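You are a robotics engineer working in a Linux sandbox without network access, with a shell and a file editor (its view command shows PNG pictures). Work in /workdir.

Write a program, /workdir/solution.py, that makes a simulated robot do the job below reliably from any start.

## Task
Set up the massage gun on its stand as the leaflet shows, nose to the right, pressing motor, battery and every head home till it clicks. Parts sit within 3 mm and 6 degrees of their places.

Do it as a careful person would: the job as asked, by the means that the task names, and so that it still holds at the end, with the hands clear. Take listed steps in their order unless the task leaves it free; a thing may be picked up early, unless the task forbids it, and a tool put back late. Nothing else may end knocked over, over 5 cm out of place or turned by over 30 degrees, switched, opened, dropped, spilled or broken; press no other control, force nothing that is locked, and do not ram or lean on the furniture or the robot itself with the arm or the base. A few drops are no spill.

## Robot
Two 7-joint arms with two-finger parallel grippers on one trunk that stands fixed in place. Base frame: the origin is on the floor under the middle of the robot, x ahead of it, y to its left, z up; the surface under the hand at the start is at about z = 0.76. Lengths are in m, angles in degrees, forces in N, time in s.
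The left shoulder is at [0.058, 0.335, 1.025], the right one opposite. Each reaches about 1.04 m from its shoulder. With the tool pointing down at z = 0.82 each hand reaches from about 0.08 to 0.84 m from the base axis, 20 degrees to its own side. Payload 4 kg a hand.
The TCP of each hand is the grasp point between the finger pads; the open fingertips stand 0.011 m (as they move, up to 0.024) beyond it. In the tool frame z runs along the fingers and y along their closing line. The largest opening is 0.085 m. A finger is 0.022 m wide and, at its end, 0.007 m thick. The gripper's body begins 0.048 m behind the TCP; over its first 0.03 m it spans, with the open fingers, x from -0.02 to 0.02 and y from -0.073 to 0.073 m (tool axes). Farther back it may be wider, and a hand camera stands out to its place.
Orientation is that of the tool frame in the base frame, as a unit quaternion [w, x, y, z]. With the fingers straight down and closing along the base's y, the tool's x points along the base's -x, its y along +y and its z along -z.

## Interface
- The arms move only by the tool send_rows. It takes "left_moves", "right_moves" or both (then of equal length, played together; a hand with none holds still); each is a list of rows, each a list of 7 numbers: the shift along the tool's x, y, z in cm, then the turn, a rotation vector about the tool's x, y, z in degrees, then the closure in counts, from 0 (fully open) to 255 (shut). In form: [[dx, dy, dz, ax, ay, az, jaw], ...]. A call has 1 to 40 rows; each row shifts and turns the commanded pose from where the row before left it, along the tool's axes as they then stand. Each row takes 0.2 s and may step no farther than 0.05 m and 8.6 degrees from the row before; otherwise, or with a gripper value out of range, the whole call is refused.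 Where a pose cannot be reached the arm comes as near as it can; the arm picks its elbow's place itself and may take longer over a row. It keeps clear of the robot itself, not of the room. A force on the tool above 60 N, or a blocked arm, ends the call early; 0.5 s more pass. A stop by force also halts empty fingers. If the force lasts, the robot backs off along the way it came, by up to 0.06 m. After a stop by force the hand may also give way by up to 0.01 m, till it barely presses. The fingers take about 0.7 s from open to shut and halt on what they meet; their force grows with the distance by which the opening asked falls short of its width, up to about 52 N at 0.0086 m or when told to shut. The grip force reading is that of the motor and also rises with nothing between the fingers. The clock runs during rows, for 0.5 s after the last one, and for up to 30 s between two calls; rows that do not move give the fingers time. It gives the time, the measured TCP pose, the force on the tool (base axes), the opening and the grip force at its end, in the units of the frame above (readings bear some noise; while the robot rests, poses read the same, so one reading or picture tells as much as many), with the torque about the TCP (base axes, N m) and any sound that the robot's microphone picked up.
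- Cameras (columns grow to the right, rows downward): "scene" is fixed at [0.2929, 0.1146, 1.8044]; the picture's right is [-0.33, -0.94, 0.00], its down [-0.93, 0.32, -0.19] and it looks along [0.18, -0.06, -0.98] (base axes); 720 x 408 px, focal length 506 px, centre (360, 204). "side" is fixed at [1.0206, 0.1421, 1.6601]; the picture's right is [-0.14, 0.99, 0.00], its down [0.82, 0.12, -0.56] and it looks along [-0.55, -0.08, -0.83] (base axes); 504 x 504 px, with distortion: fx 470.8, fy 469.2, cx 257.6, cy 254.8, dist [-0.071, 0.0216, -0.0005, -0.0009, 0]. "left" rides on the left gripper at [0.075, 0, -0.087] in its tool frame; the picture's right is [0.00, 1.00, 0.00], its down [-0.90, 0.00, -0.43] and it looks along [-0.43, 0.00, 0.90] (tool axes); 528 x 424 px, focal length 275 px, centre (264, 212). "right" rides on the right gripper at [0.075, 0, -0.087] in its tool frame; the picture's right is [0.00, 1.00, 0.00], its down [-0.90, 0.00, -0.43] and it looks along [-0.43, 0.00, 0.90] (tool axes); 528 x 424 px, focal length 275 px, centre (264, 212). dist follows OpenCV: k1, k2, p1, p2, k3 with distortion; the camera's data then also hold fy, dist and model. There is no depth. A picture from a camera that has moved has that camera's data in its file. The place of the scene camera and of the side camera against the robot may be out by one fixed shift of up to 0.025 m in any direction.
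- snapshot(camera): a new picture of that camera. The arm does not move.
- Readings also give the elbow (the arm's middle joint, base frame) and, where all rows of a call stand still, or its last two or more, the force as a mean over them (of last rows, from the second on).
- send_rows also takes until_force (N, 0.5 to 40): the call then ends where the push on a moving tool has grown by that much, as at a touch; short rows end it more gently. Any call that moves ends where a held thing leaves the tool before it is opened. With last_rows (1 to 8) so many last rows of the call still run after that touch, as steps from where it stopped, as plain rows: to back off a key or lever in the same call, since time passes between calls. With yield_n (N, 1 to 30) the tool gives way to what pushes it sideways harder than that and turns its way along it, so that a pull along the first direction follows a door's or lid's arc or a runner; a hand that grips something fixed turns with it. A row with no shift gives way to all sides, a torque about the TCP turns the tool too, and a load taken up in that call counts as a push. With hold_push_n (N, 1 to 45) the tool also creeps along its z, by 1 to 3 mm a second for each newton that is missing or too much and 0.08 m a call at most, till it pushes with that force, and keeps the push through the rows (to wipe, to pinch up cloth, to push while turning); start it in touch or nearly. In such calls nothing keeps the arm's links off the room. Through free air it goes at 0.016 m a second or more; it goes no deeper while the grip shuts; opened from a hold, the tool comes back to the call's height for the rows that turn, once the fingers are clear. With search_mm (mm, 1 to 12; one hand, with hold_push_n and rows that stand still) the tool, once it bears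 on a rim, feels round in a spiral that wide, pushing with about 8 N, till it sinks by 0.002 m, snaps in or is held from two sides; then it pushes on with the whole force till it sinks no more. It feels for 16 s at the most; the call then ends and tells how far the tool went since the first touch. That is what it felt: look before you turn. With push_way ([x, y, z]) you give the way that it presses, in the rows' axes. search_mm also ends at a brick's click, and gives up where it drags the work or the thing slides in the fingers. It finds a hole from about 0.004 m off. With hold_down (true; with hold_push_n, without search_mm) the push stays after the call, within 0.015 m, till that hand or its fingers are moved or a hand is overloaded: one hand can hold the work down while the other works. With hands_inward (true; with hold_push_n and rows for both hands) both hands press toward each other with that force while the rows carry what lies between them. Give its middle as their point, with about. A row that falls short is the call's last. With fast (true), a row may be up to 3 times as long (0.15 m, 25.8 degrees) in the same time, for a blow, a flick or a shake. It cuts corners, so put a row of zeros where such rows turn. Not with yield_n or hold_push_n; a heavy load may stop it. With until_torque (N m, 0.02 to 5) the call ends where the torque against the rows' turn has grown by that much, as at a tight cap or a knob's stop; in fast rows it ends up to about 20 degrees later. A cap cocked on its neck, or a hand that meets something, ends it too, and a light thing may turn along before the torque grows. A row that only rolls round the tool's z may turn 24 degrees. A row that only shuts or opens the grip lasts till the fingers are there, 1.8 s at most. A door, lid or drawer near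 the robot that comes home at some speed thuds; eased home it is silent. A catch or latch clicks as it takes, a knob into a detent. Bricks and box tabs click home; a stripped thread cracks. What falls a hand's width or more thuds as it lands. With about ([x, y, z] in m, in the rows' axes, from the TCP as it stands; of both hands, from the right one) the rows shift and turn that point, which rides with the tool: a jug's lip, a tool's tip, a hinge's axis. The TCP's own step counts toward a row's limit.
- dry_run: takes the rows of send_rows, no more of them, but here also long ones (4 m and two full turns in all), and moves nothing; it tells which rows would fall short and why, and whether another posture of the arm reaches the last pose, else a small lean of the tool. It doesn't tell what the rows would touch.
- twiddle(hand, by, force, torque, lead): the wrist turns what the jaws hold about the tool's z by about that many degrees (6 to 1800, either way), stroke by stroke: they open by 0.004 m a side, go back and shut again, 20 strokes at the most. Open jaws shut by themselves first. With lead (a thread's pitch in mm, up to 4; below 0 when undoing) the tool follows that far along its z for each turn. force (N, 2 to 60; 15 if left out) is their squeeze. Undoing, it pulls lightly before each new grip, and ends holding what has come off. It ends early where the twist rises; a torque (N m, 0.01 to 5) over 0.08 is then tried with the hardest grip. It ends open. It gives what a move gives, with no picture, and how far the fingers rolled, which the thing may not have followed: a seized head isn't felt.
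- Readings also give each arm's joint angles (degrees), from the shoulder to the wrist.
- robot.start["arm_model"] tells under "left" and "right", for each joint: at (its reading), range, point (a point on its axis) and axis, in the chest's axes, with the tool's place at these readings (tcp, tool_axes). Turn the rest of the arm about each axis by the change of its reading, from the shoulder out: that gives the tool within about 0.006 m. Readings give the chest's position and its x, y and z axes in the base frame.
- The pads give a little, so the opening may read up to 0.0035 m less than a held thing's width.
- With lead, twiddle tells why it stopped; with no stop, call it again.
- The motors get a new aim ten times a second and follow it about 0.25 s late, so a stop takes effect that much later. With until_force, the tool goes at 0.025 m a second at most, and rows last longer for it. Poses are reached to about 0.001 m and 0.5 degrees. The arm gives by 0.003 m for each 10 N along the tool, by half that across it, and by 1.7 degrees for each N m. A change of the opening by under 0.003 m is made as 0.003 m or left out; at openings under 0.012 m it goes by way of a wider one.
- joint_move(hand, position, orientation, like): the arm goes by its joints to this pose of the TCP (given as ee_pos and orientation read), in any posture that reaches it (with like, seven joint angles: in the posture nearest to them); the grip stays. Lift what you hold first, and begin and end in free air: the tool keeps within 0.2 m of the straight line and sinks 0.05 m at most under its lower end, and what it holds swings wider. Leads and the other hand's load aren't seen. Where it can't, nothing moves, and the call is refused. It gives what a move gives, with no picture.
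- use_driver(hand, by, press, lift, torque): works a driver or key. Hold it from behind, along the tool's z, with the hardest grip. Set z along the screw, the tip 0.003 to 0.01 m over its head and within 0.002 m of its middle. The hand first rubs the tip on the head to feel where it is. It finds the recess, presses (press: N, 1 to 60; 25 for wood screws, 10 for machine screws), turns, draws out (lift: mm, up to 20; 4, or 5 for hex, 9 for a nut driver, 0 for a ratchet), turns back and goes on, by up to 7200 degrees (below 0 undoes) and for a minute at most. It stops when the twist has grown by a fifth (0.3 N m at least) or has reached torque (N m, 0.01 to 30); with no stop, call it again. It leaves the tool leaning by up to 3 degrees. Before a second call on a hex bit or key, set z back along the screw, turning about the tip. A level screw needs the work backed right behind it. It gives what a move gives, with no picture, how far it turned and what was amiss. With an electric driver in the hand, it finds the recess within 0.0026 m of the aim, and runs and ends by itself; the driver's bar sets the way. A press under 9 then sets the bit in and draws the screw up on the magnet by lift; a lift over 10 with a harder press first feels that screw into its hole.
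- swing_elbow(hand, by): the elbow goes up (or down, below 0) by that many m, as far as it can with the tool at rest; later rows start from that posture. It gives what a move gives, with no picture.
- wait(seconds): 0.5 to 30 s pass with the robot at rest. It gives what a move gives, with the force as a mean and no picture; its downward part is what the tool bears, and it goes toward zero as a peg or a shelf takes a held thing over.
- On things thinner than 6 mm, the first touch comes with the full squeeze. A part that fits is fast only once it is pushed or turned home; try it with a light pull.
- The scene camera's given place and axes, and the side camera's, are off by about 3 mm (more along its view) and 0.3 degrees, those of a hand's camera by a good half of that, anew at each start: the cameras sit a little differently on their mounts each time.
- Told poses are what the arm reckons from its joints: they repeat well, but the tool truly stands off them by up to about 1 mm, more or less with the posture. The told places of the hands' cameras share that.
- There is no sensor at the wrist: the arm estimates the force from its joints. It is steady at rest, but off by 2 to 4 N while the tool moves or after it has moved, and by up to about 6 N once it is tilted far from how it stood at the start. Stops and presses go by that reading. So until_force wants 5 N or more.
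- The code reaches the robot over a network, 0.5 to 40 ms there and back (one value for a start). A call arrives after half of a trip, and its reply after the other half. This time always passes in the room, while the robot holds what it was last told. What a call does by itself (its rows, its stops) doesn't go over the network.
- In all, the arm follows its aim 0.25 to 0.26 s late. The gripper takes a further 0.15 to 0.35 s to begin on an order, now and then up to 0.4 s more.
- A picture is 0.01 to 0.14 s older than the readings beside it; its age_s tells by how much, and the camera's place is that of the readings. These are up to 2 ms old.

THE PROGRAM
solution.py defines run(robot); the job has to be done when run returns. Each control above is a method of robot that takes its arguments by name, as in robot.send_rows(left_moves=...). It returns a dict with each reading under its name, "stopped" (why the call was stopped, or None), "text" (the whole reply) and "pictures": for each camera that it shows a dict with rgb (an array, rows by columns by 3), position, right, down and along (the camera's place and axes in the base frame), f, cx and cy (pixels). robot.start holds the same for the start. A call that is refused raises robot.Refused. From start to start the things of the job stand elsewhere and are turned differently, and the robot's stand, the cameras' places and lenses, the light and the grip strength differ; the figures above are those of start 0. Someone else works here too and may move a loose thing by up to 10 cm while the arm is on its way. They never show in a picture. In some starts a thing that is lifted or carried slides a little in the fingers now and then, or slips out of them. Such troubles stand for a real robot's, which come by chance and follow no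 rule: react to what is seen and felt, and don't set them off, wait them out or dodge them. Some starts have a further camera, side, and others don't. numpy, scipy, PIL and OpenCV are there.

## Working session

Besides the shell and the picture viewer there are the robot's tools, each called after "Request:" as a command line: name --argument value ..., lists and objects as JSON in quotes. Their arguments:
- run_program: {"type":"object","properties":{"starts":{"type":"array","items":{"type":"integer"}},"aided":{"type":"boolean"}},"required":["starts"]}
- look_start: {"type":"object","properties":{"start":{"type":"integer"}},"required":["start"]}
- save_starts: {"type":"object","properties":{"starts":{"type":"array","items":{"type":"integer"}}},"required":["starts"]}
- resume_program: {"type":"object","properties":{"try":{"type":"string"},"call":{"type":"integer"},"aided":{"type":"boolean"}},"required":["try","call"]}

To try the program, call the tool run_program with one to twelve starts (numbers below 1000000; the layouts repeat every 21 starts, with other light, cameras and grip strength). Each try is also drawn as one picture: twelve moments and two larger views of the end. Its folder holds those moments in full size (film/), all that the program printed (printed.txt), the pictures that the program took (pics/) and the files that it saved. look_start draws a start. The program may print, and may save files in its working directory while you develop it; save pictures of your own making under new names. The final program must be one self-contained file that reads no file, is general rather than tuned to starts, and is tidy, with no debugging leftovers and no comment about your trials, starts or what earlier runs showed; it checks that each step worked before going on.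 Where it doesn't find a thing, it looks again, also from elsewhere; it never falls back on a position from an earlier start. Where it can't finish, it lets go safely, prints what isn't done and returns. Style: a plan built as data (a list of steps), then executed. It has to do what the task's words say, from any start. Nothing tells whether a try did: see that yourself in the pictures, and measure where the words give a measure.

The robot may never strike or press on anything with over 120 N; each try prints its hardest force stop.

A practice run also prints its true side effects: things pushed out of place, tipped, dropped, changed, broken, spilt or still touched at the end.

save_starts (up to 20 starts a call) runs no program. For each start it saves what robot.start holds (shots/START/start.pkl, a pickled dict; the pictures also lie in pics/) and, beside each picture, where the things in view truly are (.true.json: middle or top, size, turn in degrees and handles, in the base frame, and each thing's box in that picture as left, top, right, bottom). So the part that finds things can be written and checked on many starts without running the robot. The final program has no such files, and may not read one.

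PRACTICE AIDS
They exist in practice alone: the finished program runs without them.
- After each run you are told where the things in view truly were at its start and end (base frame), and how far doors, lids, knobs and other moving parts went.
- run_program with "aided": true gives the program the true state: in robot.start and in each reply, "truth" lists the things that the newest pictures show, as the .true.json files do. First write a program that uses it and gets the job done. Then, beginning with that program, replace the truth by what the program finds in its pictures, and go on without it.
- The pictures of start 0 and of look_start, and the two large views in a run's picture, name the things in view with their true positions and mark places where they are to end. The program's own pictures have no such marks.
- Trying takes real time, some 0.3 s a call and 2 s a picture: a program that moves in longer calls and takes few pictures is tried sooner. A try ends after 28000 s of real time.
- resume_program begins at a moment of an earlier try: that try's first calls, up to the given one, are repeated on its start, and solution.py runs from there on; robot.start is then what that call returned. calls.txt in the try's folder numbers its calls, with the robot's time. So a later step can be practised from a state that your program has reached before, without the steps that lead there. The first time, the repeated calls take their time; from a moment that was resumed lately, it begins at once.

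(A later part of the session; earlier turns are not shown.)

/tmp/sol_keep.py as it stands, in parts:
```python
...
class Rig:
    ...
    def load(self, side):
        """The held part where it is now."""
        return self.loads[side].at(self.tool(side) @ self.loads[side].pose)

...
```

Request:
run_program --starts '[859364,353650,495527,952329,899455,731561,42006,642923,344853,895264,73474,217977]' --aided false

```text
start 859364: the program ran to its end; ended at 1227 s after 808 calls; force stops 0; side effects: none; picture: runs/032_start859364/film.png
truly, at the start (base frame, m): gun stand middle [0.556, -0.028, 0.79], turned -98.0 degrees; gun handle middle [0.519, -0.224, 0.836], turned -89.0 degrees; gun motor middle [0.513, 0.245, 0.819], turned -89.0 degrees; spare battery middle [0.686, -0.334, 0.793], turned -119.0 degrees; flat head middle [0.597, -0.223, 0.808], turned 1.0 degrees; bullet head middle [0.598, -0.303, 0.817], turned 1.0 degrees; fork head middle [0.474, -0.335, 0.777], turned -179.0 degrees; wedge head middle [0.59, 0.277, 0.814], turned 1.0 degrees; thumb head middle [0.666, 0.198, 0.814], turned 1.0 degrees; cushion head middle [0.591, 0.197, 0.812], turned 1.0 degrees; ball head middle [0.665, 0.278, 0.818], turned 1.0 degrees; grey latch tongue middle [0.723, -0.174, 0.904], turned to 0.0 degrees (shut 0.0, open 20.0); A-marked box front latch middle [0.733, -0.174, 0.911], turned to 165.0 degrees (shut 0.0, open 165.0); drying board middle [0.594, -0.013, 0.779], turned -89.0 degrees; red gym shorts middle [0.602, 0.466, 0.79], its own corners (two of the hem, then the upper outer ends) [[0.558, 0.353, 0.785], [0.531, 0.468, 0.761], [0.678, 0.502, 0.762], [0.578, 0.332, 0.767]], the middle of its top edge [0.725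, 0.431, 0.776], 19% lying open; massage gun leaflet middle [0.852, 0.177, 0.893], turned -87.0 degrees
truly, at the end (base frame, m): gun stand middle [0.57, -0.013, 0.79], turned -94.0 degrees; gun handle middle [0.609, 0.025, 0.842], turned -67.0 degrees; gun motor middle [0.609, 0.022, 0.925], turned -93.0 degrees; spare battery middle [0.599, -0.12, 0.816], turned -60.0 degrees; flat head middle [0.544, 0.114, 0.816], turned -3.0 degrees; bullet head middle [0.541, 0.064, 0.825], turned 33.0 degrees; fork head middle [0.537, 0.014, 0.824], turned 86.0 degrees; wedge head middle [0.534, -0.036, 0.822], turned -94.0 degrees; thumb head middle [0.531, -0.086, 0.822], turned 89.0 degrees; cushion head middle [0.528, -0.135, 0.82], turned -51.0 degrees; ball head middle [0.604, -0.075, 0.932], turned 176.0 degrees; red gym shorts middle [0.602, 0.466, 0.79], its own corners (two of the hem, then the upper outer ends) [[0.558, 0.353, 0.785], [0.531, 0.468, 0.761], [0.678, 0.502, 0.762], [0.578, 0.332, 0.767]], the middle of its top edge [0.725, 0.431, 0.776], 19% lying open
truly, parts that move: grey latch tongue turns from 0 (shut) to 20 (open) degrees: 0 at the start, 0 to 0 on the way, 0 at the end; A-marked box front latch turns from 0 (shut) to 165 (open) degrees: 165 at the start, 165 to 165 on the way, 165 at the end; kitchen scale tare button slides from 0 (shut) to 2 (open) mm: -0 at the start, -0 to -0 on the way, -0 at the end; grey latch tongue turns from 0 (shut) to 20 (open) degrees: 0 at the start, 0 to 0 on the way, 0 at the end; grey latch tongue turns from 0 (shut) to 20 (open) degrees: 0 at the start, 0 to 0 on the way, 0 at the end; collar grip turns from 0 (shut) to 40 (open) degrees: -0 at the start, -0 to -0 on the way, -0 at the end

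start 353650: the program ran to its end; ended at 1755 s after 1092 calls; force stops 0; side effects: none; picture: runs/032_start353650/film.png
truly, at the start (base frame, m): gun stand middle [0.665, 0.087, 0.79], turned 106.0 degrees; gun handle middle [0.598, -0.117, 0.836], turned 10.0 degrees; gun motor middle [0.62, 0.335, 0.819], turned -90.0 degrees; spare battery middle [0.772, -0.206, 0.793], turned 85.0 degrees; flat head middle [0.732, -0.139, 0.789], turned -126.0 degrees; bullet head middle [0.654, -0.176, 0.786], turned 162.0 degrees; fork head middle [0.566, -0.213, 0.775], turned 158.0 degrees; wedge head middle [0.698, 0.366, 0.814], turned 0.0 degrees; thumb head middle [0.773, 0.286, 0.814], turned 0.0 degrees; cushion head middle [0.698, 0.286, 0.812], turned 0.0 degrees; ball head middle [0.773, 0.366, 0.818], turned 0.0 degrees; grey latch tongue middle [0.823, -0.074, 0.904], turned to 0.0 degrees (shut 0.0, open 20.0); A-marked box front latch middle [0.833, -0.074, 0.911], turned to 165.0 degrees (shut 0.0, open 165.0); drying board middle [0.697, 0.076, 0.779], turned -90.0 degrees
truly, at the end (base frame, m): gun stand middle [0.675, 0.083, 0.79], turned -93.0 degrees; gun handle middle [0.713, 0.121, 0.842], turned 30.0 degrees; gun motor middle [0.713, 0.118, 0.925], turned -93.0 degrees; spare battery middle [0.705, -0.024, 0.816], turned 131.0 degrees; flat head middle [0.647, 0.21, 0.816], turned -131.0 degrees; bullet head middle [0.645, 0.16, 0.825], turned -169.0 degrees; fork head middle [0.642, 0.11, 0.824], turned 86.0 degrees; wedge head middle [0.639, 0.06, 0.822], turned -92.0 degrees; thumb head middle [0.637, 0.01, 0.822], turned 86.0 degrees; cushion head middle [0.634, -0.04, 0.82], turned -18.0 degrees; ball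 head middle [0.708, 0.021, 0.932], turned -3.0 degrees; red gym shorts middle [0.702, 0.566, 0.79], its own corners (two of the hem, then the upper outer ends) [[0.658, 0.453, 0.785], [0.631, 0.568, 0.761], [0.778, 0.602, 0.762], [0.678, 0.432, 0.767]], the middle of its top edge [0.825, 0.531, 0.776], 19% lying open
truly, parts that move: grey latch tongue turns from 0 (shut) to 20 (open) degrees: 0 at the start, 0 to 0 on the way, 0 at the end; A-marked box front latch turns from 0 (shut) to 165 (open) degrees: 165 at the start, 165 to 165 on the way, 165 at the end; kitchen scale tare button slides from 0 (shut) to 2 (open) mm: -0 at the start, -0 to -0 on the way, -0 at the end; collar grip turns from 0 (shut) to 40 (open) degrees: -0 at the start, -0 to -0 on the way, -0 at the end; collar grip turns from 0 (shut) to 40 (open) degrees: -0 at the start, -0 to -0 on the way, -0 at the end; collar grip turns from 0 (shut) to 40 (open) degrees: -0 at the start, -0 to -0 on the way, -0 at the end; collar grip turns from 0 (shut) to 40 (open) degrees: -0 at the start, -0 to -0 on the way, -0 at the end; collar grip turns from 0 (shut) to 40 (open) degrees: -0 at the start, -0 to -0 on the way, -0 at the end

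start 495527: the program ran to its end; ended at 1314 s after 859 calls; force stops 0; side effects: none; picture: runs/032_start495527/film.png
truly, at the start (base frame, m): gun stand middle [0.65, -0.128, 0.79], turned 100.0 degrees; gun handle middle [0.567, -0.325, 0.836], turned -90.0 degrees; gun motor middle [0.567, 0.144, 0.819], turned -90.0 degrees; spare battery middle [0.74, -0.385, 0.793], turned -87.0 degrees; flat head middle [0.645, -0.325, 0.808], turned 0.0 degrees; bullet head middle [0.645, -0.405, 0.817], turned 0.0 degrees; fork head middle [0.565, -0.405, 0.815], turned 0.0 degrees; wedge head middle [0.645, 0.175, 0.814], turned 0.0 degrees; thumb head middle [0.72, 0.095, 0.814], turned 0.0 degrees; cushion head middle [0.645, 0.095, 0.812], turned 0.0 degrees; ball head middle [0.72, 0.175, 0.818], turned 0.0 degrees; grey latch tongue middle [0.773, -0.274, 0.904], turned to 0.0 degrees (shut 0.0, open 20.0); A-marked box front latch middle [0.783, -0.274, 0.911], turned to 165.0 degrees (shut 0.0, open 165.0); drying board middle [0.645, -0.115, 0.779], turned -90.0 degrees; red gym shorts middle [0.652, 0.366, 0.79], its own corners (two of the hem, then the upper outer ends) [[0.608, 0.253, 0.785], [0.581, 0.368, 0.761], [0.728, 0.402, 0.762], [0.628, 0.232, 0.767]], the middle of its top edge [0.775, 0.331, 0.776], 19% lying open
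truly, at the end (base frame, m): gun stand middle [0.621, -0.102, 0.79], turned -92.0 degrees; gun handle middle [0.659, -0.064, 0.842], turned -70.0 degrees; gun motor middle [0.659, -0.067, 0.925], turned -92.0 degrees; spare battery middle [0.653, -0.209, 0.816], turned 93.0 degrees; flat head middle [0.592, 0.024, 0.816], turned 24.0 degrees; bullet head middle [0.59, -0.026, 0.825], turned 60.0 degrees; fork head middle [0.588, -0.076, 0.824], turned 88.0 degrees; wedge head middle [0.586, -0.126, 0.822], turned -93.0 degrees; thumb head middle [0.584, -0.176, 0.822], turned 86.0 degrees; cushion head middle [0.582, -0.226, 0.82], turned 1.0 degrees; ball head middle [0.655, -0.164, 0.932], turned 177.0 degrees; red gym shorts middle [0.652, 0.366, 0.79], its own corners (two of the hem, then the upper outer ends) [[0.608, 0.253, 0.785], [0.581, 0.368, 0.761], [0.728, 0.402, 0.762], [0.628, 0.232, 0.767]], the middle of its top edge [0.775, 0.331, 0.776], 19% lying open
truly, parts that move: grey latch tongue turns from 0 (shut) to 20 (open) degrees: 0 at the start, 0 to 0 on the way, 0 at the end; A-marked box front latch turns from 0 (shut) to 165 (open) degrees: 165 at the start, 165 to 165 on the way, 165 at the end; kitchen scale tare button slides from 0 (shut) to 2 (open) mm: -0 at the start, -0 to -0 on the way, -0 at the end; collar grip turns from 0 (shut) to 40 (open) degrees: -0 at the start, -0 to -0 on the way, -0 at the end

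start 952329: the program ran to its end; ended at 1138 s after 747 calls; force stops 0; side effects: none; picture: runs/032_start952329/film.png
truly, at the start (base frame, m): gun stand middle [0.552, 0.041, 0.79], turned -91.0 degrees; gun handle middle [0.496, -0.168, 0.836], turned -91.0 degrees; gun motor middle [0.502, 0.301, 0.819], turned -91.0 degrees; spare battery middle [0.652, -0.242, 0.793], turned 103.0 degrees; flat head middle [0.61, -0.186, 0.789], turned -60.0 degrees; bullet head middle [0.573, -0.249, 0.817], turned -1.0 degrees; fork head middle [0.529, -0.255, 0.785], turned -1.0 degrees; wedge head middle [0.58, 0.331, 0.814], turned -1.0 degrees; thumb head middle [0.654, 0.25, 0.814], turned -1.0 degrees; cushion head middle [0.579, 0.251, 0.812], turned -1.0 degrees; ball head middle [0.655, 0.33, 0.818], turned -1.0 degrees; red gym shorts middle [0.602, 0.516, 0.79], its own corners (two of the hem, then the upper outer ends) [[0.558, 0.403, 0.785], [0.531, 0.518, 0.761], [0.678, 0.552, 0.762], [0.578, 0.382, 0.767]], the middle of its top edge [0.725, 0.481, 0.776], 19% lying open; grey latch tongue middle [0.723, -0.124, 0.904], turned to 0.0 degrees (shut 0.0, open 20.0); A-marked box front latch middle [0.733, -0.124, 0.911], turned to 165.0 degrees (shut 0.0, open 165.0); drying board middle [0.576, 0.041, 0.779], turned -91.0 degrees; massage gun leaflet middle [0.853, 0.249, 0.893], turned -86.0 degrees
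truly, at the end (base frame, m): gun stand middle [0.552, 0.041, 0.79], turned -91.0 degrees; gun handle middle [0.589, 0.08, 0.842], turned -71.0 degrees; gun motor middle [0.589, 0.077, 0.925], turned -90.0 degrees; spare battery middle [0.587, -0.064, 0.816], turned 54.0 degrees; flat head middle [0.52, 0.166, 0.816], turned -83.0 degrees; bullet head middle [0.519, 0.116, 0.825], turned 62.0 degrees; fork head middle [0.518, 0.067, 0.824], turned 85.0 degrees; wedge head middle [0.518, 0.016, 0.822], turned -91.0 degrees; thumb head middle [0.517, -0.033, 0.822], turned 89.0 degrees; cushion head middle [0.516, -0.084, 0.82], turned -37.0 degrees; ball head middle [0.588, -0.02, 0.932], turned 179.0 degrees; red gym shorts middle [0.602, 0.516, 0.79], its own corners (two of the hem, then the upper outer ends) [[0.558, 0.403, 0.785], [0.531, 0.518, 0.761], [0.678, 0.552, 0.762], [0.578, 0.382, 0.767]], the middle of its top edge [0.725, 0.481, 0.776], 19% lying open
truly, parts that move: grey latch tongue turns from 0 (shut) to 20 (open) degrees: 0 at the start, 0 to 0 on the way, 0 at the end; A-marked box front latch turns from 0 (shut) to 165 (open) degrees: 165 at the start, 165 to 165 on the way, 165 at the end; kitchen scale tare button slides from 0 (shut) to 2 (open) mm: -0 at the start, -0 to -0 on the way, -0 at the end

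start 899455: the program ran to its end; ended at 1226 s after 814 calls; force stops 0; side effects: none; picture: runs/032_start899455/film.png
truly, at the start (base frame, m): gun stand middle [0.61, -0.052, 0.79], turned -88.0 degrees; gun handle middle [0.544, -0.278, 0.836], turned -92.0 degrees; gun motor middle [0.546, 0.205, 0.819], turned -88.0 degrees; spare battery middle [0.874, -0.32, 0.779], turned -170.0 degrees; flat head middle [0.644, -0.261, 0.808], turned 2.0 degrees; bullet head middle [0.7, -0.272, 0.786], turned 48.0 degrees; fork head middle [0.567, -0.344, 0.815], turned 2.0 degrees; wedge head middle [0.622, 0.239, 0.814], turned 2.0 degrees; thumb head middle [0.701, 0.162, 0.814], turned 2.0 degrees; cushion head middle [0.626, 0.159, 0.812], turned 2.0 degrees; ball head middle [0.697, 0.242, 0.818], turned 2.0 degrees; grey latch tongue middle [0.77, -0.204, 0.904], turned to 0.0 degrees (shut 0.0, open 20.0); A-marked box front latch middle [0.779, -0.203, 0.911], turned to 165.0 degrees (shut 0.0, open 165.0); drying board middle [0.635, -0.051, 0.779], turned -88.0 degrees; red gym shorts middle [0.652, 0.466, 0.79], its own corners (two of the hem, then the upper outer ends) [[0.608, 0.354, 0.785], [0.581, 0.468, 0.761], [0.728, 0.502, 0.762], [0.628, 0.332, 0.767]], the middle of its top edge [0.775, 0.432, 0.776], 19% lying open
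truly, at the end (base frame, m): gun stand middle [0.61, -0.051, 0.79], turned -88.0 degrees; gun handle middle [0.645, -0.01, 0.842], turned -76.0 degrees; gun motor middle [0.645, -0.013, 0.925], turned -87.0 degrees; spare battery middle [0.651, -0.155, 0.816], turned 172.0 degrees; flat head middle [0.571, 0.072, 0.816], turned 65.0 degrees; bullet head middle [0.574, 0.022, 0.825], turned -157.0 degrees; fork head middle [0.575, -0.028, 0.824], turned 93.0 degrees; wedge head middle [0.577, -0.078, 0.822], turned -87.0 degrees; thumb head middle [0.58, -0.128, 0.822], turned 95.0 degrees; cushion head middle [0.582, -0.178, 0.82], turned 17.0 degrees; ball head middle [0.65, -0.11, 0.932], turned -178.0 degrees; red gym shorts middle [0.652, 0.466, 0.79], its own corners (two of the hem, then the upper outer ends) [[0.608, 0.354, 0.785], [0.581, 0.468, 0.761], [0.728, 0.502, 0.762], [0.628, 0.332, 0.767]], the middle of its top edge [0.775, 0.432, 0.776], 19% lying open
truly, parts that move: grey latch tongue turns from 0 (shut) to 20 (open) degrees: 0 at the start, 0 to 0 on the way, 0 at the end; A-marked box front latch turns from 0 (shut) to 165 (open) degrees: 165 at the start, 165 to 165 on the way, 165 at the end; kitchen scale tare button slides from 0 (shut) to 2 (open) mm: -0 at the start, -0 to -0 on the way, -0 at the end; A-marked box rear latch turns from 0 (shut) to 165 (open) degrees: 165 at the start, 165 to 165 on the way, 165 at the end; grey latch tongue turns from 0 (shut) to 20 (open) degrees: 0 at the start, 0 to 0 on the way, 0 at the end; grey latch tongue turns from 0 (shut) to 20 (open) degrees: 0 at the start, 0 to 0 on the way, 0 at the end; collar grip turns from 0 (shut) to 40 (open) degrees: -0 at the start, -0 to -0 on the way, -0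 at the end; collar grip turns from 0 (shut) to 40 (open) degrees: -0 at the start, -0 to -0 on the way, -0 at the end

start 731561: the program ran to its end; ended at 1201 s after 787 calls; force stops 0; side effects: none; picture: runs/032_start731561/film.png
truly, at the start (base frame, m): gun stand middle [0.62, -0.015, 0.79], turned -90.0 degrees; gun handle middle [0.545, -0.211, 0.836], turned 38.0 degrees; gun motor middle [0.567, 0.244, 0.819], turned -90.0 degrees; spare battery middle [0.737, -0.273, 0.793], turned 88.0 degrees; flat head middle [0.686, -0.206, 0.789], turned 100.0 degrees; bullet head middle [0.645, -0.305, 0.817], turned 0.0 degrees; fork head middle [0.521, -0.286, 0.778], turned -21.0 degrees; wedge head middle [0.645, 0.275, 0.814], turned 0.0 degrees; thumb head middle [0.72, 0.195, 0.814], turned 0.0 degrees; cushion head middle [0.645, 0.195, 0.812], turned 0.0 degrees; ball head middle [0.72, 0.275, 0.818], turned 0.0 degrees; grey latch tongue middle [0.773, -0.174, 0.904], turned to 0.0 degrees (shut 0.0, open 20.0); A-marked box front latch middle [0.783, -0.174, 0.911], turned to 165.0 degrees (shut 0.0, open 165.0)
truly, at the end (base frame, m): gun stand middle [0.621, -0.015, 0.79], turned -90.0 degrees; gun handle middle [0.657, 0.025, 0.842], turned 67.0 degrees; gun motor middle [0.657, 0.022, 0.925], turned -90.0 degrees; spare battery middle [0.657, -0.12, 0.816], turned -70.0 degrees; flat head middle [0.587, 0.11, 0.816], turned 139.0 degrees; bullet head middle [0.587, 0.06, 0.825], turned 68.0 degrees; fork head middle [0.587, 0.01, 0.824], turned 90.0 degrees; wedge head middle [0.586, -0.04, 0.823], turned -90.0 degrees; thumb head middle [0.587, -0.09, 0.822], turned 90.0 degrees; cushion head middle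 [0.587, -0.14, 0.82], turned 6.0 degrees; ball head middle [0.657, -0.075, 0.932], turned 179.0 degrees; red gym shorts middle [0.652, 0.466, 0.79], its own corners (two of the hem, then the upper outer ends) [[0.608, 0.353, 0.785], [0.581, 0.468, 0.761], [0.728, 0.502, 0.762], [0.628, 0.332, 0.767]], the middle of its top edge [0.775, 0.431, 0.776], 19% lying open
truly, parts that move: grey latch tongue turns from 0 (shut) to 20 (open) degrees: 0 at the start, 0 to 0 on the way, 0 at the end; A-marked box front latch turns from 0 (shut) to 165 (open) degrees: 165 at the start, 165 to 165 on the way, 165 at the end; kitchen scale tare button slides from 0 (shut) to 2 (open) mm: -0 at the start, -0 to -0 on the way, -0 at the end

start 42006: the program ran to its end; ended at 1188 s after 739 calls; force stops 0; side effects: none; picture: runs/032_start42006/film.png
truly, at the start (base frame, m): gun stand middle [0.658, -0.06, 0.79], turned -89.0 degrees; gun handle middle [0.616, -0.296, 0.836], turned -90.0 degrees; gun motor middle [0.598, 0.197, 0.819], turned -89.0 degrees; spare battery middle [0.81, -0.379, 0.79], turned -20.0 degrees; flat head middle [0.732, -0.263, 0.789], turned -35.0 degrees; bullet head middle [0.738, -0.312, 0.786], turned 136.0 degrees; fork head middle [0.647, -0.356, 0.785], turned 7.0 degrees; wedge head middle [0.675, 0.23, 0.814], turned 1.0 degrees; thumb head middle [0.752, 0.152, 0.814], turned 1.0 degrees; cushion head middle [0.677, 0.15, 0.812], turned 1.0 degrees; ball head middle [0.75, 0.232, 0.818], turned 1.0 degrees; drying board middle [0.683, -0.06, 0.779], turned -89.0 degrees
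truly, at the end (base frame, m): gun stand middle [0.658, -0.06, 0.79], turned -89.0 degrees; gun handle middle [0.694, -0.019, 0.842], turned -48.0 degrees; gun motor middle [0.694, -0.022, 0.925], turned -88.0 degrees; spare battery middle [0.697, -0.164, 0.816], turned 110.0 degrees; flat head middle [0.622, 0.064, 0.816], turned -129.0 degrees; bullet head middle [0.623, 0.014, 0.825], turned -130.0 degrees; fork head middle [0.624, -0.036, 0.824], turned 91.0 degrees; wedge head middle [0.625, -0.086, 0.822], turned -88.0 degrees; thumb head middle [0.626, -0.136, 0.822], turned 93.0 degrees; cushion head middle [0.628, -0.186, 0.82], turned 14.0 degrees; ball head middle [0.698, -0.119, 0.932], turned -180.0 degrees; red gym shorts middle [0.702, 0.416, 0.79], its own corners (two of the hem, then the upper outer ends) [[0.658, 0.303, 0.785], [0.631, 0.418, 0.761], [0.778, 0.452, 0.762], [0.678, 0.282, 0.767]], the middle of its top edge [0.825, 0.381, 0.776], 19% lying open
truly, parts that move: kitchen scale tare button slides from 0 (shut) to 2 (open) mm: -0 at the start, -0 to -0 on the way, -0 at the end; grey latch tongue turns from 0 (shut) to 20 (open) degrees: 0 at the start, 0 to 0 on the way, 0 at the end; A-marked box front latch turns from 0 (shut) to 165 (open) degrees: 165 at the start, 165 to 165 on the way, 165 at the end; collar grip turns from 0 (shut) to 40 (open) degrees: -0 at the start, -0 to -0 on the way, -0 at the end

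start 642923: the program ran to its end; ended at 1188 s after 803 calls; force stops 0; side effects: none; picture: runs/032_start642923/film.png
truly, at the start (base frame, m): gun stand middle [0.666, 0.035, 0.79], turned -88.0 degrees; gun handle middle [0.595, -0.164, 0.836], turned -159.0 degrees; gun motor middle [0.606, 0.292, 0.819], turned -88.0 degrees; spare battery middle [0.918, -0.296, 0.779], turned 175.0 degrees; flat head middle [0.752, -0.156, 0.789], turned -15.0 degrees; bullet head middle [0.614, -0.389, 0.772], turned 79.0 degrees; fork head middle [0.619, -0.257, 0.815], turned 2.0 degrees; wedge head middle [0.683, 0.325, 0.814], turned 2.0 degrees; thumb head middle [0.76, 0.247, 0.814], turned 2.0 degrees; cushion head middle [0.685, 0.245, 0.812], turned 2.0 degrees; ball head middle [0.758, 0.327, 0.818], turned 2.0 degrees; grey latch tongue middle [0.823, -0.124, 0.904], turned to 0.0 degrees (shut 0.0, open 20.0); A-marked box front latch middle [0.833, -0.124, 0.911], turned to 165.0 degrees (shut 0.0, open 165.0); drying board middle [0.691, 0.035, 0.779], turned -88.0 degrees
truly, at the end (base frame, m): gun stand middle [0.667, 0.035, 0.79], turned -88.0 degrees; gun handle middle [0.702, 0.076, 0.842], turned -121.0 degrees; gun motor middle [0.702, 0.073, 0.925], turned -88.0 degrees; spare battery middle [0.706, -0.069, 0.816], turned -99.0 degrees; flat head middle [0.63, 0.159, 0.816], turned -21.0 degrees; bullet head middle [0.631, 0.109, 0.825], turned -25.0 degrees; fork head middle [0.632, 0.059, 0.824], turned 91.0 degrees; wedge head middle [0.634, 0.009, 0.822], turned -88.0 degrees; thumb head middle [0.635, -0.041, 0.822], turned 90.0 degrees; cushion head middle [0.637, -0.091, 0.82], turned 11.0 degrees; ball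 head middle [0.705, -0.024, 0.932], turned 3.0 degrees; red gym shorts middle [0.702, 0.516, 0.79], its own corners (two of the hem, then the upper outer ends) [[0.658, 0.403, 0.785], [0.631, 0.518, 0.761], [0.778, 0.552, 0.762], [0.678, 0.382, 0.767]], the middle of its top edge [0.825, 0.481, 0.776], 19% lying open
truly, parts that move: grey latch tongue turns from 0 (shut) to 20 (open) degrees: 0 at the start, 0 to 0 on the way, 0 at the end; A-marked box front latch turns from 0 (shut) to 165 (open) degrees: 165 at the start, 165 to 165 on the way, 165 at the end; grey latch tongue turns from 0 (shut) to 20 (open) degrees: 0 at the start, 0 to 0 on the way, 0 at the end; grey latch tongue turns from 0 (shut) to 20 (open) degrees: 0 at the start, 0 to 0 on the way, 0 at the end; collar grip turns from 0 (shut) to 40 (open) degrees: -0 at the start, -0 to -0 on the way, -0 at the end; collar grip turns from 0 (shut) to 40 (open) degrees: -0 at the start, -0 to -0 on the way, -0 at the end; collar grip turns from 0 (shut) to 40 (open) degrees: -0 at the start, -0 to -0 on the way, -0 at the end; collar grip turns from 0 (shut) to 40 (open) degrees: -0 at the start, -0 to -0 on the way, -0 at the end

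start 344853: the program ran to its end; ended at 1008 s after 675 calls; force stops 0; side effects: none; picture: runs/032_start344853/film.png
truly, at the start (base frame, m): gun stand middle [0.606, -0.007, 0.79], turned -91.0 degrees; gun handle middle [0.533, -0.246, 0.836], turned 33.0 degrees; gun motor middle [0.557, 0.253, 0.819], turned -91.0 degrees; spare battery middle [0.716, -0.335, 0.793], turned 61.0 degrees; flat head middle [0.684, -0.227, 0.788], turned 103.0 degrees; bullet head middle [0.627, -0.297, 0.817], turned -1.0 degrees; fork head middle [0.578, -0.339, 0.783], turned -22.0 degrees; wedge head middle [0.636, 0.282, 0.814], turned -1.0 degrees; thumb head middle [0.71, 0.201, 0.814], turned -1.0 degrees; cushion head middle [0.635, 0.202, 0.812], turned -1.0 degrees; ball head middle [0.711, 0.281, 0.818], turned -1.0 degrees; grey latch tongue middle [0.773, -0.174, 0.904], turned to 0.0 degrees (shut 0.0, open 20.0); A-marked box front latch middle [0.783, -0.174, 0.911], turned to 165.0 degrees (shut 0.0, open 165.0); drying board middle [0.631, -0.008, 0.779], turned -91.0 degrees; red gym shorts middle [0.652, 0.466, 0.79], its own corners (two of the hem, then the upper outer ends) [[0.608, 0.353, 0.785], [0.581, 0.468, 0.761], [0.728, 0.502, 0.762], [0.628, 0.332, 0.767]], the middle of its top edge [0.775, 0.431, 0.776], 19% lying open; massage gun leaflet middle [0.894, 0.209, 0.893], turned -88.0 degrees
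truly, at the end (base frame, m): gun stand middle [0.607, -0.007, 0.79], turned -91.0 degrees; gun handle middle [0.644, 0.032, 0.842], turned 47.0 degrees; gun motor middle [0.644, 0.029, 0.925], turned -90.0 degrees; spare battery middle [0.642, -0.113, 0.816], turned -154.0 degrees; flat head middle [0.575, 0.118, 0.816], turned 110.0 degrees; bullet head middle [0.574, 0.068, 0.825], turned 55.0 degrees; fork head middle [0.574, 0.019, 0.824], turned 88.0 degrees; wedge head middle [0.573, -0.031, 0.822], turned -91.0 degrees; thumb head middle [0.572, -0.081, 0.822], turned 90.0 degrees; cushion head middle [0.571, -0.131, 0.82], turned -28.0 degrees; ball head middle [0.644, -0.068, 0.932], turned 180.0 degrees; red gym shorts middle [0.652, 0.466, 0.79], its own corners (two of the hem, then the upper outer ends) [[0.608, 0.353, 0.785], [0.581, 0.468, 0.761], [0.728, 0.502, 0.762], [0.628, 0.332, 0.767]], the middle of its top edge [0.775, 0.431, 0.776], 19% lying open
truly, parts that move: grey latch tongue turns from 0 (shut) to 20 (open) degrees: 0 at the start, 0 to 0 on the way, 0 at the end; A-marked box front latch turns from 0 (shut) to 165 (open) degrees: 165 at the start, 165 to 165 on the way, 165 at the end; kitchen scale tare button slides from 0 (shut) to 2 (open) mm: -0 at the start, -0 to -0 on the way, -0 at the end; collar grip turns from 0 (shut) to 40 (open) degrees: -0 at the start, -0 to -0 on the way, -0 at the end

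start 895264: the program ran to its end; ended at 1061 s after 721 calls; force stops 0; side effects: none; picture: runs/032_start895264/film.png
truly, at the start (base frame, m): gun stand middle [0.571, -0.114, 0.79], turned -90.0 degrees; gun handle middle [0.503, -0.304, 0.836], turned -17.0 degrees; gun motor middle [0.52, 0.145, 0.819], turned -90.0 degrees; spare battery middle [0.667, -0.364, 0.81], turned -90.0 degrees; flat head middle [0.596, -0.324, 0.808], turned 0.0 degrees; bullet head middle [0.579, -0.539, 0.772], turned 46.0 degrees; fork head middle [0.463, -0.367, 0.774], turned -81.0 degrees; wedge head middle [0.598, 0.176, 0.814], turned 0.0 degrees; thumb head middle [0.672, 0.096, 0.814], turned 0.0 degrees; cushion head middle [0.597, 0.096, 0.812], turned 0.0 degrees; ball head middle [0.673, 0.176, 0.818], turned 0.0 degrees; grey latch tongue middle [0.723, -0.274, 0.904], turned to 0.0 degrees (shut 0.0, open 20.0); A-marked box front latch middle [0.733, -0.274, 0.911], turned to 165.0 degrees (shut 0.0, open 165.0); drying board middle [0.596, -0.114, 0.779], turned -90.0 degrees; red gym shorts middle [0.602, 0.366, 0.79], its own corners (two of the hem, then the upper outer ends) [[0.558, 0.253, 0.785], [0.531, 0.368, 0.761], [0.678, 0.402, 0.762], [0.578, 0.232, 0.767]], the middle of its top edge [0.725, 0.331, 0.776], 19% lying open; A-marked box middle [0.873, -0.274, 0.848], turned 0.0 degrees
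truly, at the end (base frame, m): gun stand middle [0.572, -0.114, 0.79], turned -90.0 degrees; gun handle middle [0.608, -0.074, 0.842], turned 9.0 degrees; gun motor middle [0.608, -0.077, 0.925], turned -90.0 degrees; spare battery middle [0.607, -0.219, 0.816], turned -73.0 degrees; flat head middle [0.539, 0.012, 0.816], turned 31.0 degrees; bullet head middle [0.538, -0.038, 0.825], turned 134.0 degrees; fork head middle [0.538, -0.088, 0.824], turned 90.0 degrees; wedge head middle [0.538, -0.138, 0.822], turned -90.0 degrees; thumb head middle [0.537, -0.188, 0.823], turned 91.0 degrees; cushion head middle [0.537, -0.239, 0.82], turned 2.0 degrees; ball head middle [0.608, -0.174, 0.932], turned 180.0 degrees; red gym shorts middle [0.602, 0.366, 0.79], its own corners (two of the hem, then the upper outer ends) [[0.558, 0.253, 0.785], [0.531, 0.368, 0.761], [0.678, 0.402, 0.762], [0.578, 0.232, 0.767]], the middle of its top edge [0.725, 0.331, 0.776], 19% lying open; grey latch tongue middle [0.723, -0.274, 0.904], turned to 0.0 degrees (shut 0.0, open 20.0); A-marked box front latch middle [0.733, -0.274, 0.911], turned to 165.0 degrees (shut 0.0, open 165.0)
truly, parts that move: grey latch tongue turns from 0 (shut) to 20 (open) degrees: 0 at the start, 0 to 0 on the way, 0 at the end; A-marked box front latch turns from 0 (shut) to 165 (open) degrees: 165 at the start, 165 to 165 on the way, 165 at the end; kitchen scale tare button slides from 0 (shut) to 2 (open) mm: -0 at the start, -0 to -0 on the way, -0 at the end; grey latch tongue turns from 0 (shut) to 20 (open) degrees: 0 at the start, 0 to 0 on the way, 0 at the end; grey latch tongue turns from 0 (shut) to 20 (open) degrees: 0 at the start, 0 to 0 on the way, 0 at the end

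start 73474: the program ran to its end; ended at 1069 s after 719 calls; force stops 0; side effects: none; picture: runs/032_start73474/film.png
truly, at the start (base frame, m): gun stand middle [0.617, -0.02, 0.79], turned -90.0 degrees; gun handle middle [0.56, -0.24, 0.836], turned 95.0 degrees; gun motor middle [0.564, 0.239, 0.819], turned -90.0 degrees; spare battery middle [0.841, -0.365, 0.779], turned 156.0 degrees; flat head middle [0.642, -0.23, 0.808], turned 0.0 degrees; bullet head middle [0.642, -0.31, 0.817], turned 0.0 degrees; fork head middle [0.519, -0.334, 0.777], turned -174.0 degrees; wedge head middle [0.642, 0.27, 0.814], turned 0.0 degrees; thumb head middle [0.717, 0.19, 0.814], turned 0.0 degrees; cushion head middle [0.642, 0.19, 0.812], turned 0.0 degrees; ball head middle [0.717, 0.27, 0.818], turned 0.0 degrees; grey latch tongue middle [0.773, -0.174, 0.904], turned to 0.0 degrees (shut 0.0, open 20.0); A-marked box front latch middle [0.783, -0.174, 0.911], turned to 165.0 degrees (shut 0.0, open 165.0); drying board middle [0.642, -0.02, 0.779], turned -90.0 degrees
truly, at the end (base frame, m): gun stand middle [0.618, -0.02, 0.79], turned -90.0 degrees; gun handle middle [0.654, 0.02, 0.842], turned 157.0 degrees; gun motor middle [0.654, 0.017, 0.925], turned -89.0 degrees; spare battery middle [0.654, -0.125, 0.816], turned 80.0 degrees; flat head middle [0.584, 0.105, 0.816], turned 27.0 degrees; bullet head middle [0.584, 0.055, 0.825], turned 67.0 degrees; fork head middle [0.584, 0.005, 0.825], turned 106.0 degrees; wedge head middle [0.584, -0.045, 0.822], turned -90.0 degrees; thumb head middle [0.584, -0.096, 0.823], turned 87.0 degrees; cushion head middle [0.584, -0.145, 0.82], turned -31.0 degrees; ball head middle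 [0.656, -0.08, 0.932], turned 180.0 degrees; red gym shorts middle [0.652, 0.466, 0.79], its own corners (two of the hem, then the upper outer ends) [[0.608, 0.353, 0.785], [0.581, 0.468, 0.761], [0.728, 0.502, 0.762], [0.628, 0.332, 0.767]], the middle of its top edge [0.775, 0.431, 0.776], 19% lying open
truly, parts that move: grey latch tongue turns from 0 (shut) to 20 (open) degrees: 0 at the start, 0 to 0 on the way, 0 at the end; A-marked box front latch turns from 0 (shut) to 165 (open) degrees: 165 at the start, 165 to 165 on the way, 165 at the end; grey latch tongue turns from 0 (shut) to 20 (open) degrees: 0 at the start, 0 to 0 on the way, 0 at the end; grey latch tongue turns from 0 (shut) to 20 (open) degrees: 0 at the start, 0 to 0 on the way, 0 at the end; collar grip turns from 0 (shut) to 40 (open) degrees: -0 at the start, -0 to -0 on the way, -0 at the end; collar grip turns from 0 (shut) to 40 (open) degrees: -0 at the start, -0 to -0 on the way, -0 at the end; collar grip turns from 0 (shut) to 40 (open) degrees: -0 at the start, -0 to -0 on the way, -0 at the end; collar grip turns from 0 (shut) to 40 (open) degrees: -0 at the start, -0 to -0 on the way, -0 at the end
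Not done: check the set (out of place: fork).

start 217977: the program ran to its end; ended at 1045 s after 711 calls; force stops 0; side effects: none; picture: runs/032_start217977/film.png
truly, at the start (base frame, m): gun stand middle [0.615, -0.091, 0.79], turned -92.0 degrees; gun handle middle [0.555, -0.299, 0.836], turned -92.0 degrees; gun motor middle [0.571, 0.169, 0.819], turned -92.0 degrees; spare battery middle [0.711, -0.369, 0.793], turned -152.0 degrees; flat head middle [0.678, -0.294, 0.788], turned 45.0 degrees; bullet head middle [0.54, -0.506, 0.772], turned -129.0 degrees; fork head middle [0.55, -0.379, 0.815], turned -2.0 degrees; wedge head middle [0.65, 0.198, 0.814], turned -2.0 degrees; thumb head middle [0.722, 0.115, 0.814], turned -2.0 degrees; cushion head middle [0.647, 0.118, 0.812], turned -2.0 degrees; ball head middle [0.725, 0.195, 0.818], turned -2.0 degrees; grey latch tongue middle [0.773, -0.223, 0.904], turned to 0.0 degrees (shut 0.0, open 20.0); A-marked box front latch middle [0.783, -0.223, 0.911], turned to 165.0 degrees (shut 0.0, open 165.0); drying board middle [0.64, -0.092, 0.779], turned -92.0 degrees
truly, at the end (base frame, m): gun stand middle [0.616, -0.091, 0.79], turned -92.0 degrees; gun handle middle [0.653, -0.053, 0.842], turned -65.0 degrees; gun motor middle [0.653, -0.056, 0.925], turned -92.0 degrees; spare battery middle [0.648, -0.197, 0.816], turned -88.0 degrees; flat head middle [0.586, 0.035, 0.816], turned 123.0 degrees; bullet head middle [0.584, -0.015, 0.825], turned 28.0 degrees; fork head middle [0.583, -0.065, 0.824], turned 88.0 degrees; wedge head middle [0.581, -0.115, 0.822], turned -92.0 degrees; thumb head middle [0.579, -0.165, 0.822], turned 89.0 degrees; cushion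 head middle [0.578, -0.215, 0.82], turned 9.0 degrees; ball head middle [0.65, -0.153, 0.932], turned 178.0 degrees; red gym shorts middle [0.652, 0.416, 0.79], its own corners (two of the hem, then the upper outer ends) [[0.608, 0.304, 0.785], [0.581, 0.418, 0.761], [0.728, 0.452, 0.762], [0.628, 0.282, 0.767]], the middle of its top edge [0.775, 0.382, 0.776], 19% lying open
truly, parts that move: grey latch tongue turns from 0 (shut) to 20 (open) degrees: 0 at the start, 0 to 0 on the way, 0 at the end; A-marked box front latch turns from 0 (shut) to 165 (open) degrees: 165 at the start, 165 to 165 on the way, 165 at the end; kitchen scale tare button slides from 0 (shut) to 2 (open) mm: -0 at the start, -0 to -0 on the way, -0 at the end; A-marked box rear latch turns from 0 (shut) to 165 (open) degrees: 165 at the start, 165 to 165 on the way, 165 at the end
```

```bash
cd /workdir; d=runs/032_start73474; mkdir -p keep/032_start73474; cp -r $d/pics $d/film $d/calls.txt keep/032_start73474/; ls $d/pics | grep png | tr '\n' ' ' | cut -c1-1500; echo; grep -n snapshot $d/calls.txt | awk '{print NR": "$0}' | sed -n 36,75p | cut -d' ' -f1,3- | tr '\n' ';'; head -c 600 $d/pics/$(ls $d/pics | grep json | sed -n 50p)
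```

```text
000_left.png 000_right.png 000_scene.png 000_side.png 007_left.png 014_left.png 020_left.png 028_right.png 035_right.png 041_right.png 046_left.png 051_left.png 056_right.png 064_right.png 071_right.png 081_right.png 092_right.png 117_right.png 124_right.png 134_right.png 151_right.png 157_left.png 160_right.png 162_left.png 182_left.png 186_right.png 198_right.png 212_right.png 218_left.png 221_right.png 223_left.png 234_right.png 241_left.png 248_right.png 258_right.png 263_left.png 266_right.png 269_left.png 287_left.png 294_right.png 302_right.png 319_right.png 324_left.png 329_left.png 332_right.png 334_left.png 347_left.png 370_right.png 375_right.png 389_left.png 403_left.png 407_right.png 410_left.png 412_right.png 438_right.png 442_left.png 458_left.png 473_left.png 477_right.png 480_left.png 482_right.png 505_left.png 512_left.png 526_right.png 542_right.png 549_left.png 553_right.png 555_left.png 569_left.png 576_left.png 585_left.png 604_left.png 618_right.png 621_left.png 623_right.png 642_right.png 647_left.png 658_right.png 670_right.png 677_left.png 680_right.png 682_left.png 704_right.png 708_right.png 713_right.png 729_right.png 734_left.png 737_right.png 739_left.png 756_right.png 764_left.png 769_left.png 

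36: 416.1 s snapshot;37: 428.9 s snapshot;38: 454.8 s snapshot;39: 459.8 s snapshot;40: 466.7 s snapshot;41: 472.4 s snapshot;42: 473.4 s snapshot;43: 491.9 s snapshot;44: 524.0 s snapshot;45: 529.9 s snapshot;46: 553.9 s snapshot;47: 573.8 s snapshot;48: 579.2 s snapshot;49: 583.3 s snapshot;50: 584.4 s snapshot;51: 618.0 s snapshot;52: 623.0 s snapshot;53: 648.1 s snapshot;54: 668.6 s snapshot;55: 673.5 s snapshot;56: 677.4 s snapshot;57: 678.5 s snapshot;58: 705.7 s snapshot;59: 713.5 s snapshot;60: 734.0 s snapshot;61: 758.3 s snapshot;62: 768.9 s snapshot;63: 772.5 s snapshot;64: 773.6 s snapshot;65: 793.1 s snapshot;66: 801.4 s snapshot;67: 812.7 s snapshot;68: 842.8 s snapshot;69: 863.6 s snapshot;70: 867.4 s snapshot;71: 868.4 s snapshot;72: 890.6 s snapshot;73: 896.8 s snapshot;74: 910.9 s snapshot;75: 931.0 s snapshot;{"position": [0.4299, -0.3546, 0.9387], "right": [-0.8686, -0.0865, -0.4879], "down": [-0.1871, 0.969, 0.1613], "along": [0.4589, 0.2314, -0.8579], "f": 275.1, "cx": 264.0, "cy": 212.0, "age_s": 0.039}
```

```bash
cd /workdir; python3 - <<'P'
import cv2,numpy as np
d='keep/032_start73474/pics/'
ims=[]
for n in '302_right 319_right 324_left 329_left 332_right 334_left 347_left 370_right 375_right 389_left 403_left 407_right'.split():
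    im=cv2.imread(d+n+'.png');im=(255*(im/255.)**0.7).astype(np.uint8)
    im=cv2.resize(im[40:400,64:464],(320,288),interpolation=cv2.INTER_AREA);cv2.putText(im,n,(4,14),0,0.5,(0,255,255),1);ims.append(im)
cv2.imwrite('v/a.png',np.vstack([np.hstack(ims[i:i+4]) for i in range(0,12,4)]))
P
```

```text
(no output)
```

View /workdir/v/a.png

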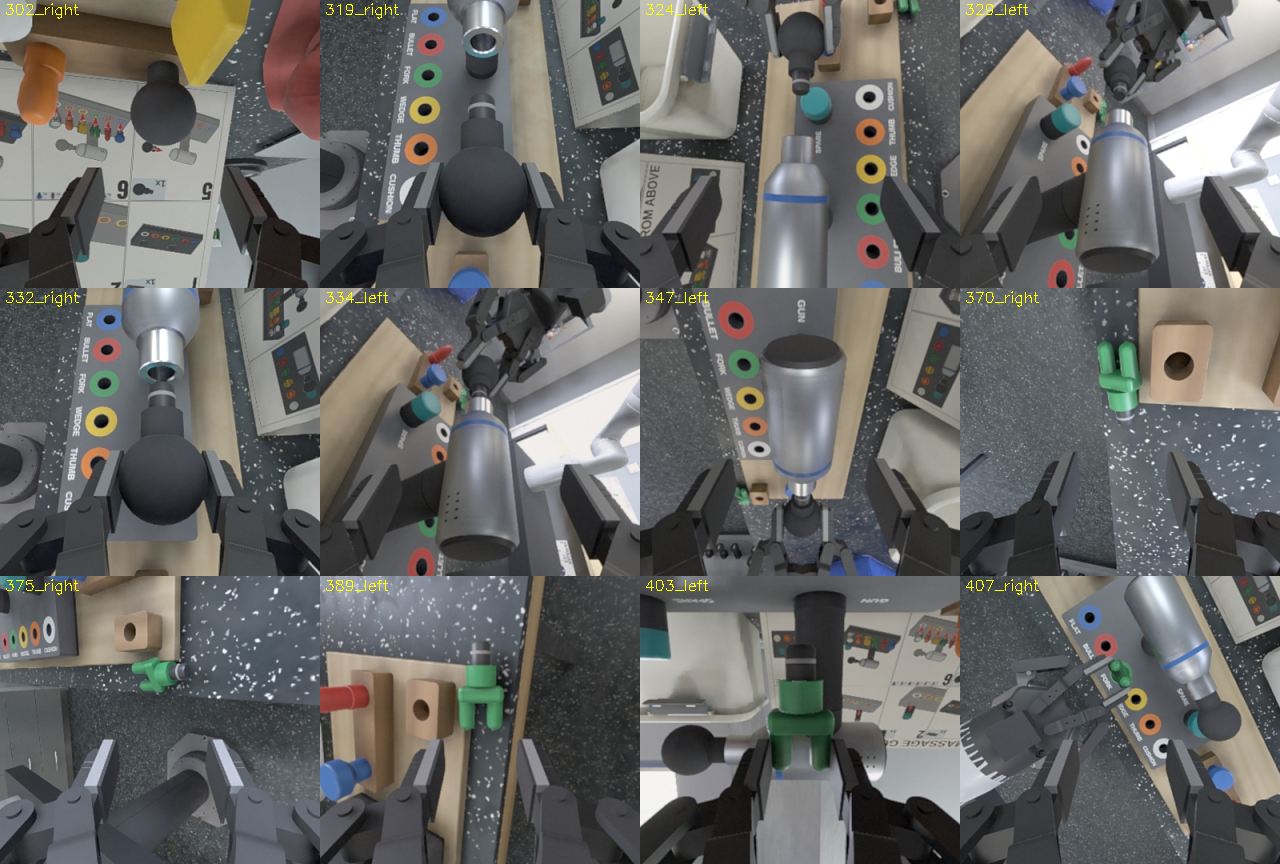

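```bash
cd /workdir; python3 - <<'P'
import cv2,numpy as np,json
d='keep/032_start73474/pics/'
ims=[]
for n,z in (('407_right',0.885),('412_right',0.85),('410_left',0.85),('477_right',0.83),('482_right',0.83),('704_right',0.83),('708_right',0.83),('713_right',0.83)):
    c=json.load(open(d+n+'.json'));v=np.array([0.584,0.005,z])-c['position'];k=v@c['along']
    u,w=c['cx']+c['f']*(v@c['right'])/k,c['cy']+c['f']*(v@c['down'])/k
    im=cv2.imread(d+n+'.png');im=(255*(im/255.)**0.7).astype(np.uint8);s=320/(0.09*c['f']/k)
    im=cv2.warpAffine(im,np.array([[s,0,160-u*s],[0,s,160-w*s]]),(320,320),flags=cv2.INTER_CUBIC);cv2.putText(im,n,(4,14),0,0.5,(0,255,255),1);ims.append(im)
cv2.imwrite('v/a.png',np.vstack([np.hstack(ims[i:i+4]) for i in range(0,8,4)]))
P
awk '$3=="snapshot"{n++} n>=50 && n<=51' keep/032_start73474/calls.txt | head -30 | tr '\n' ';'
```

```text
(no output)
```

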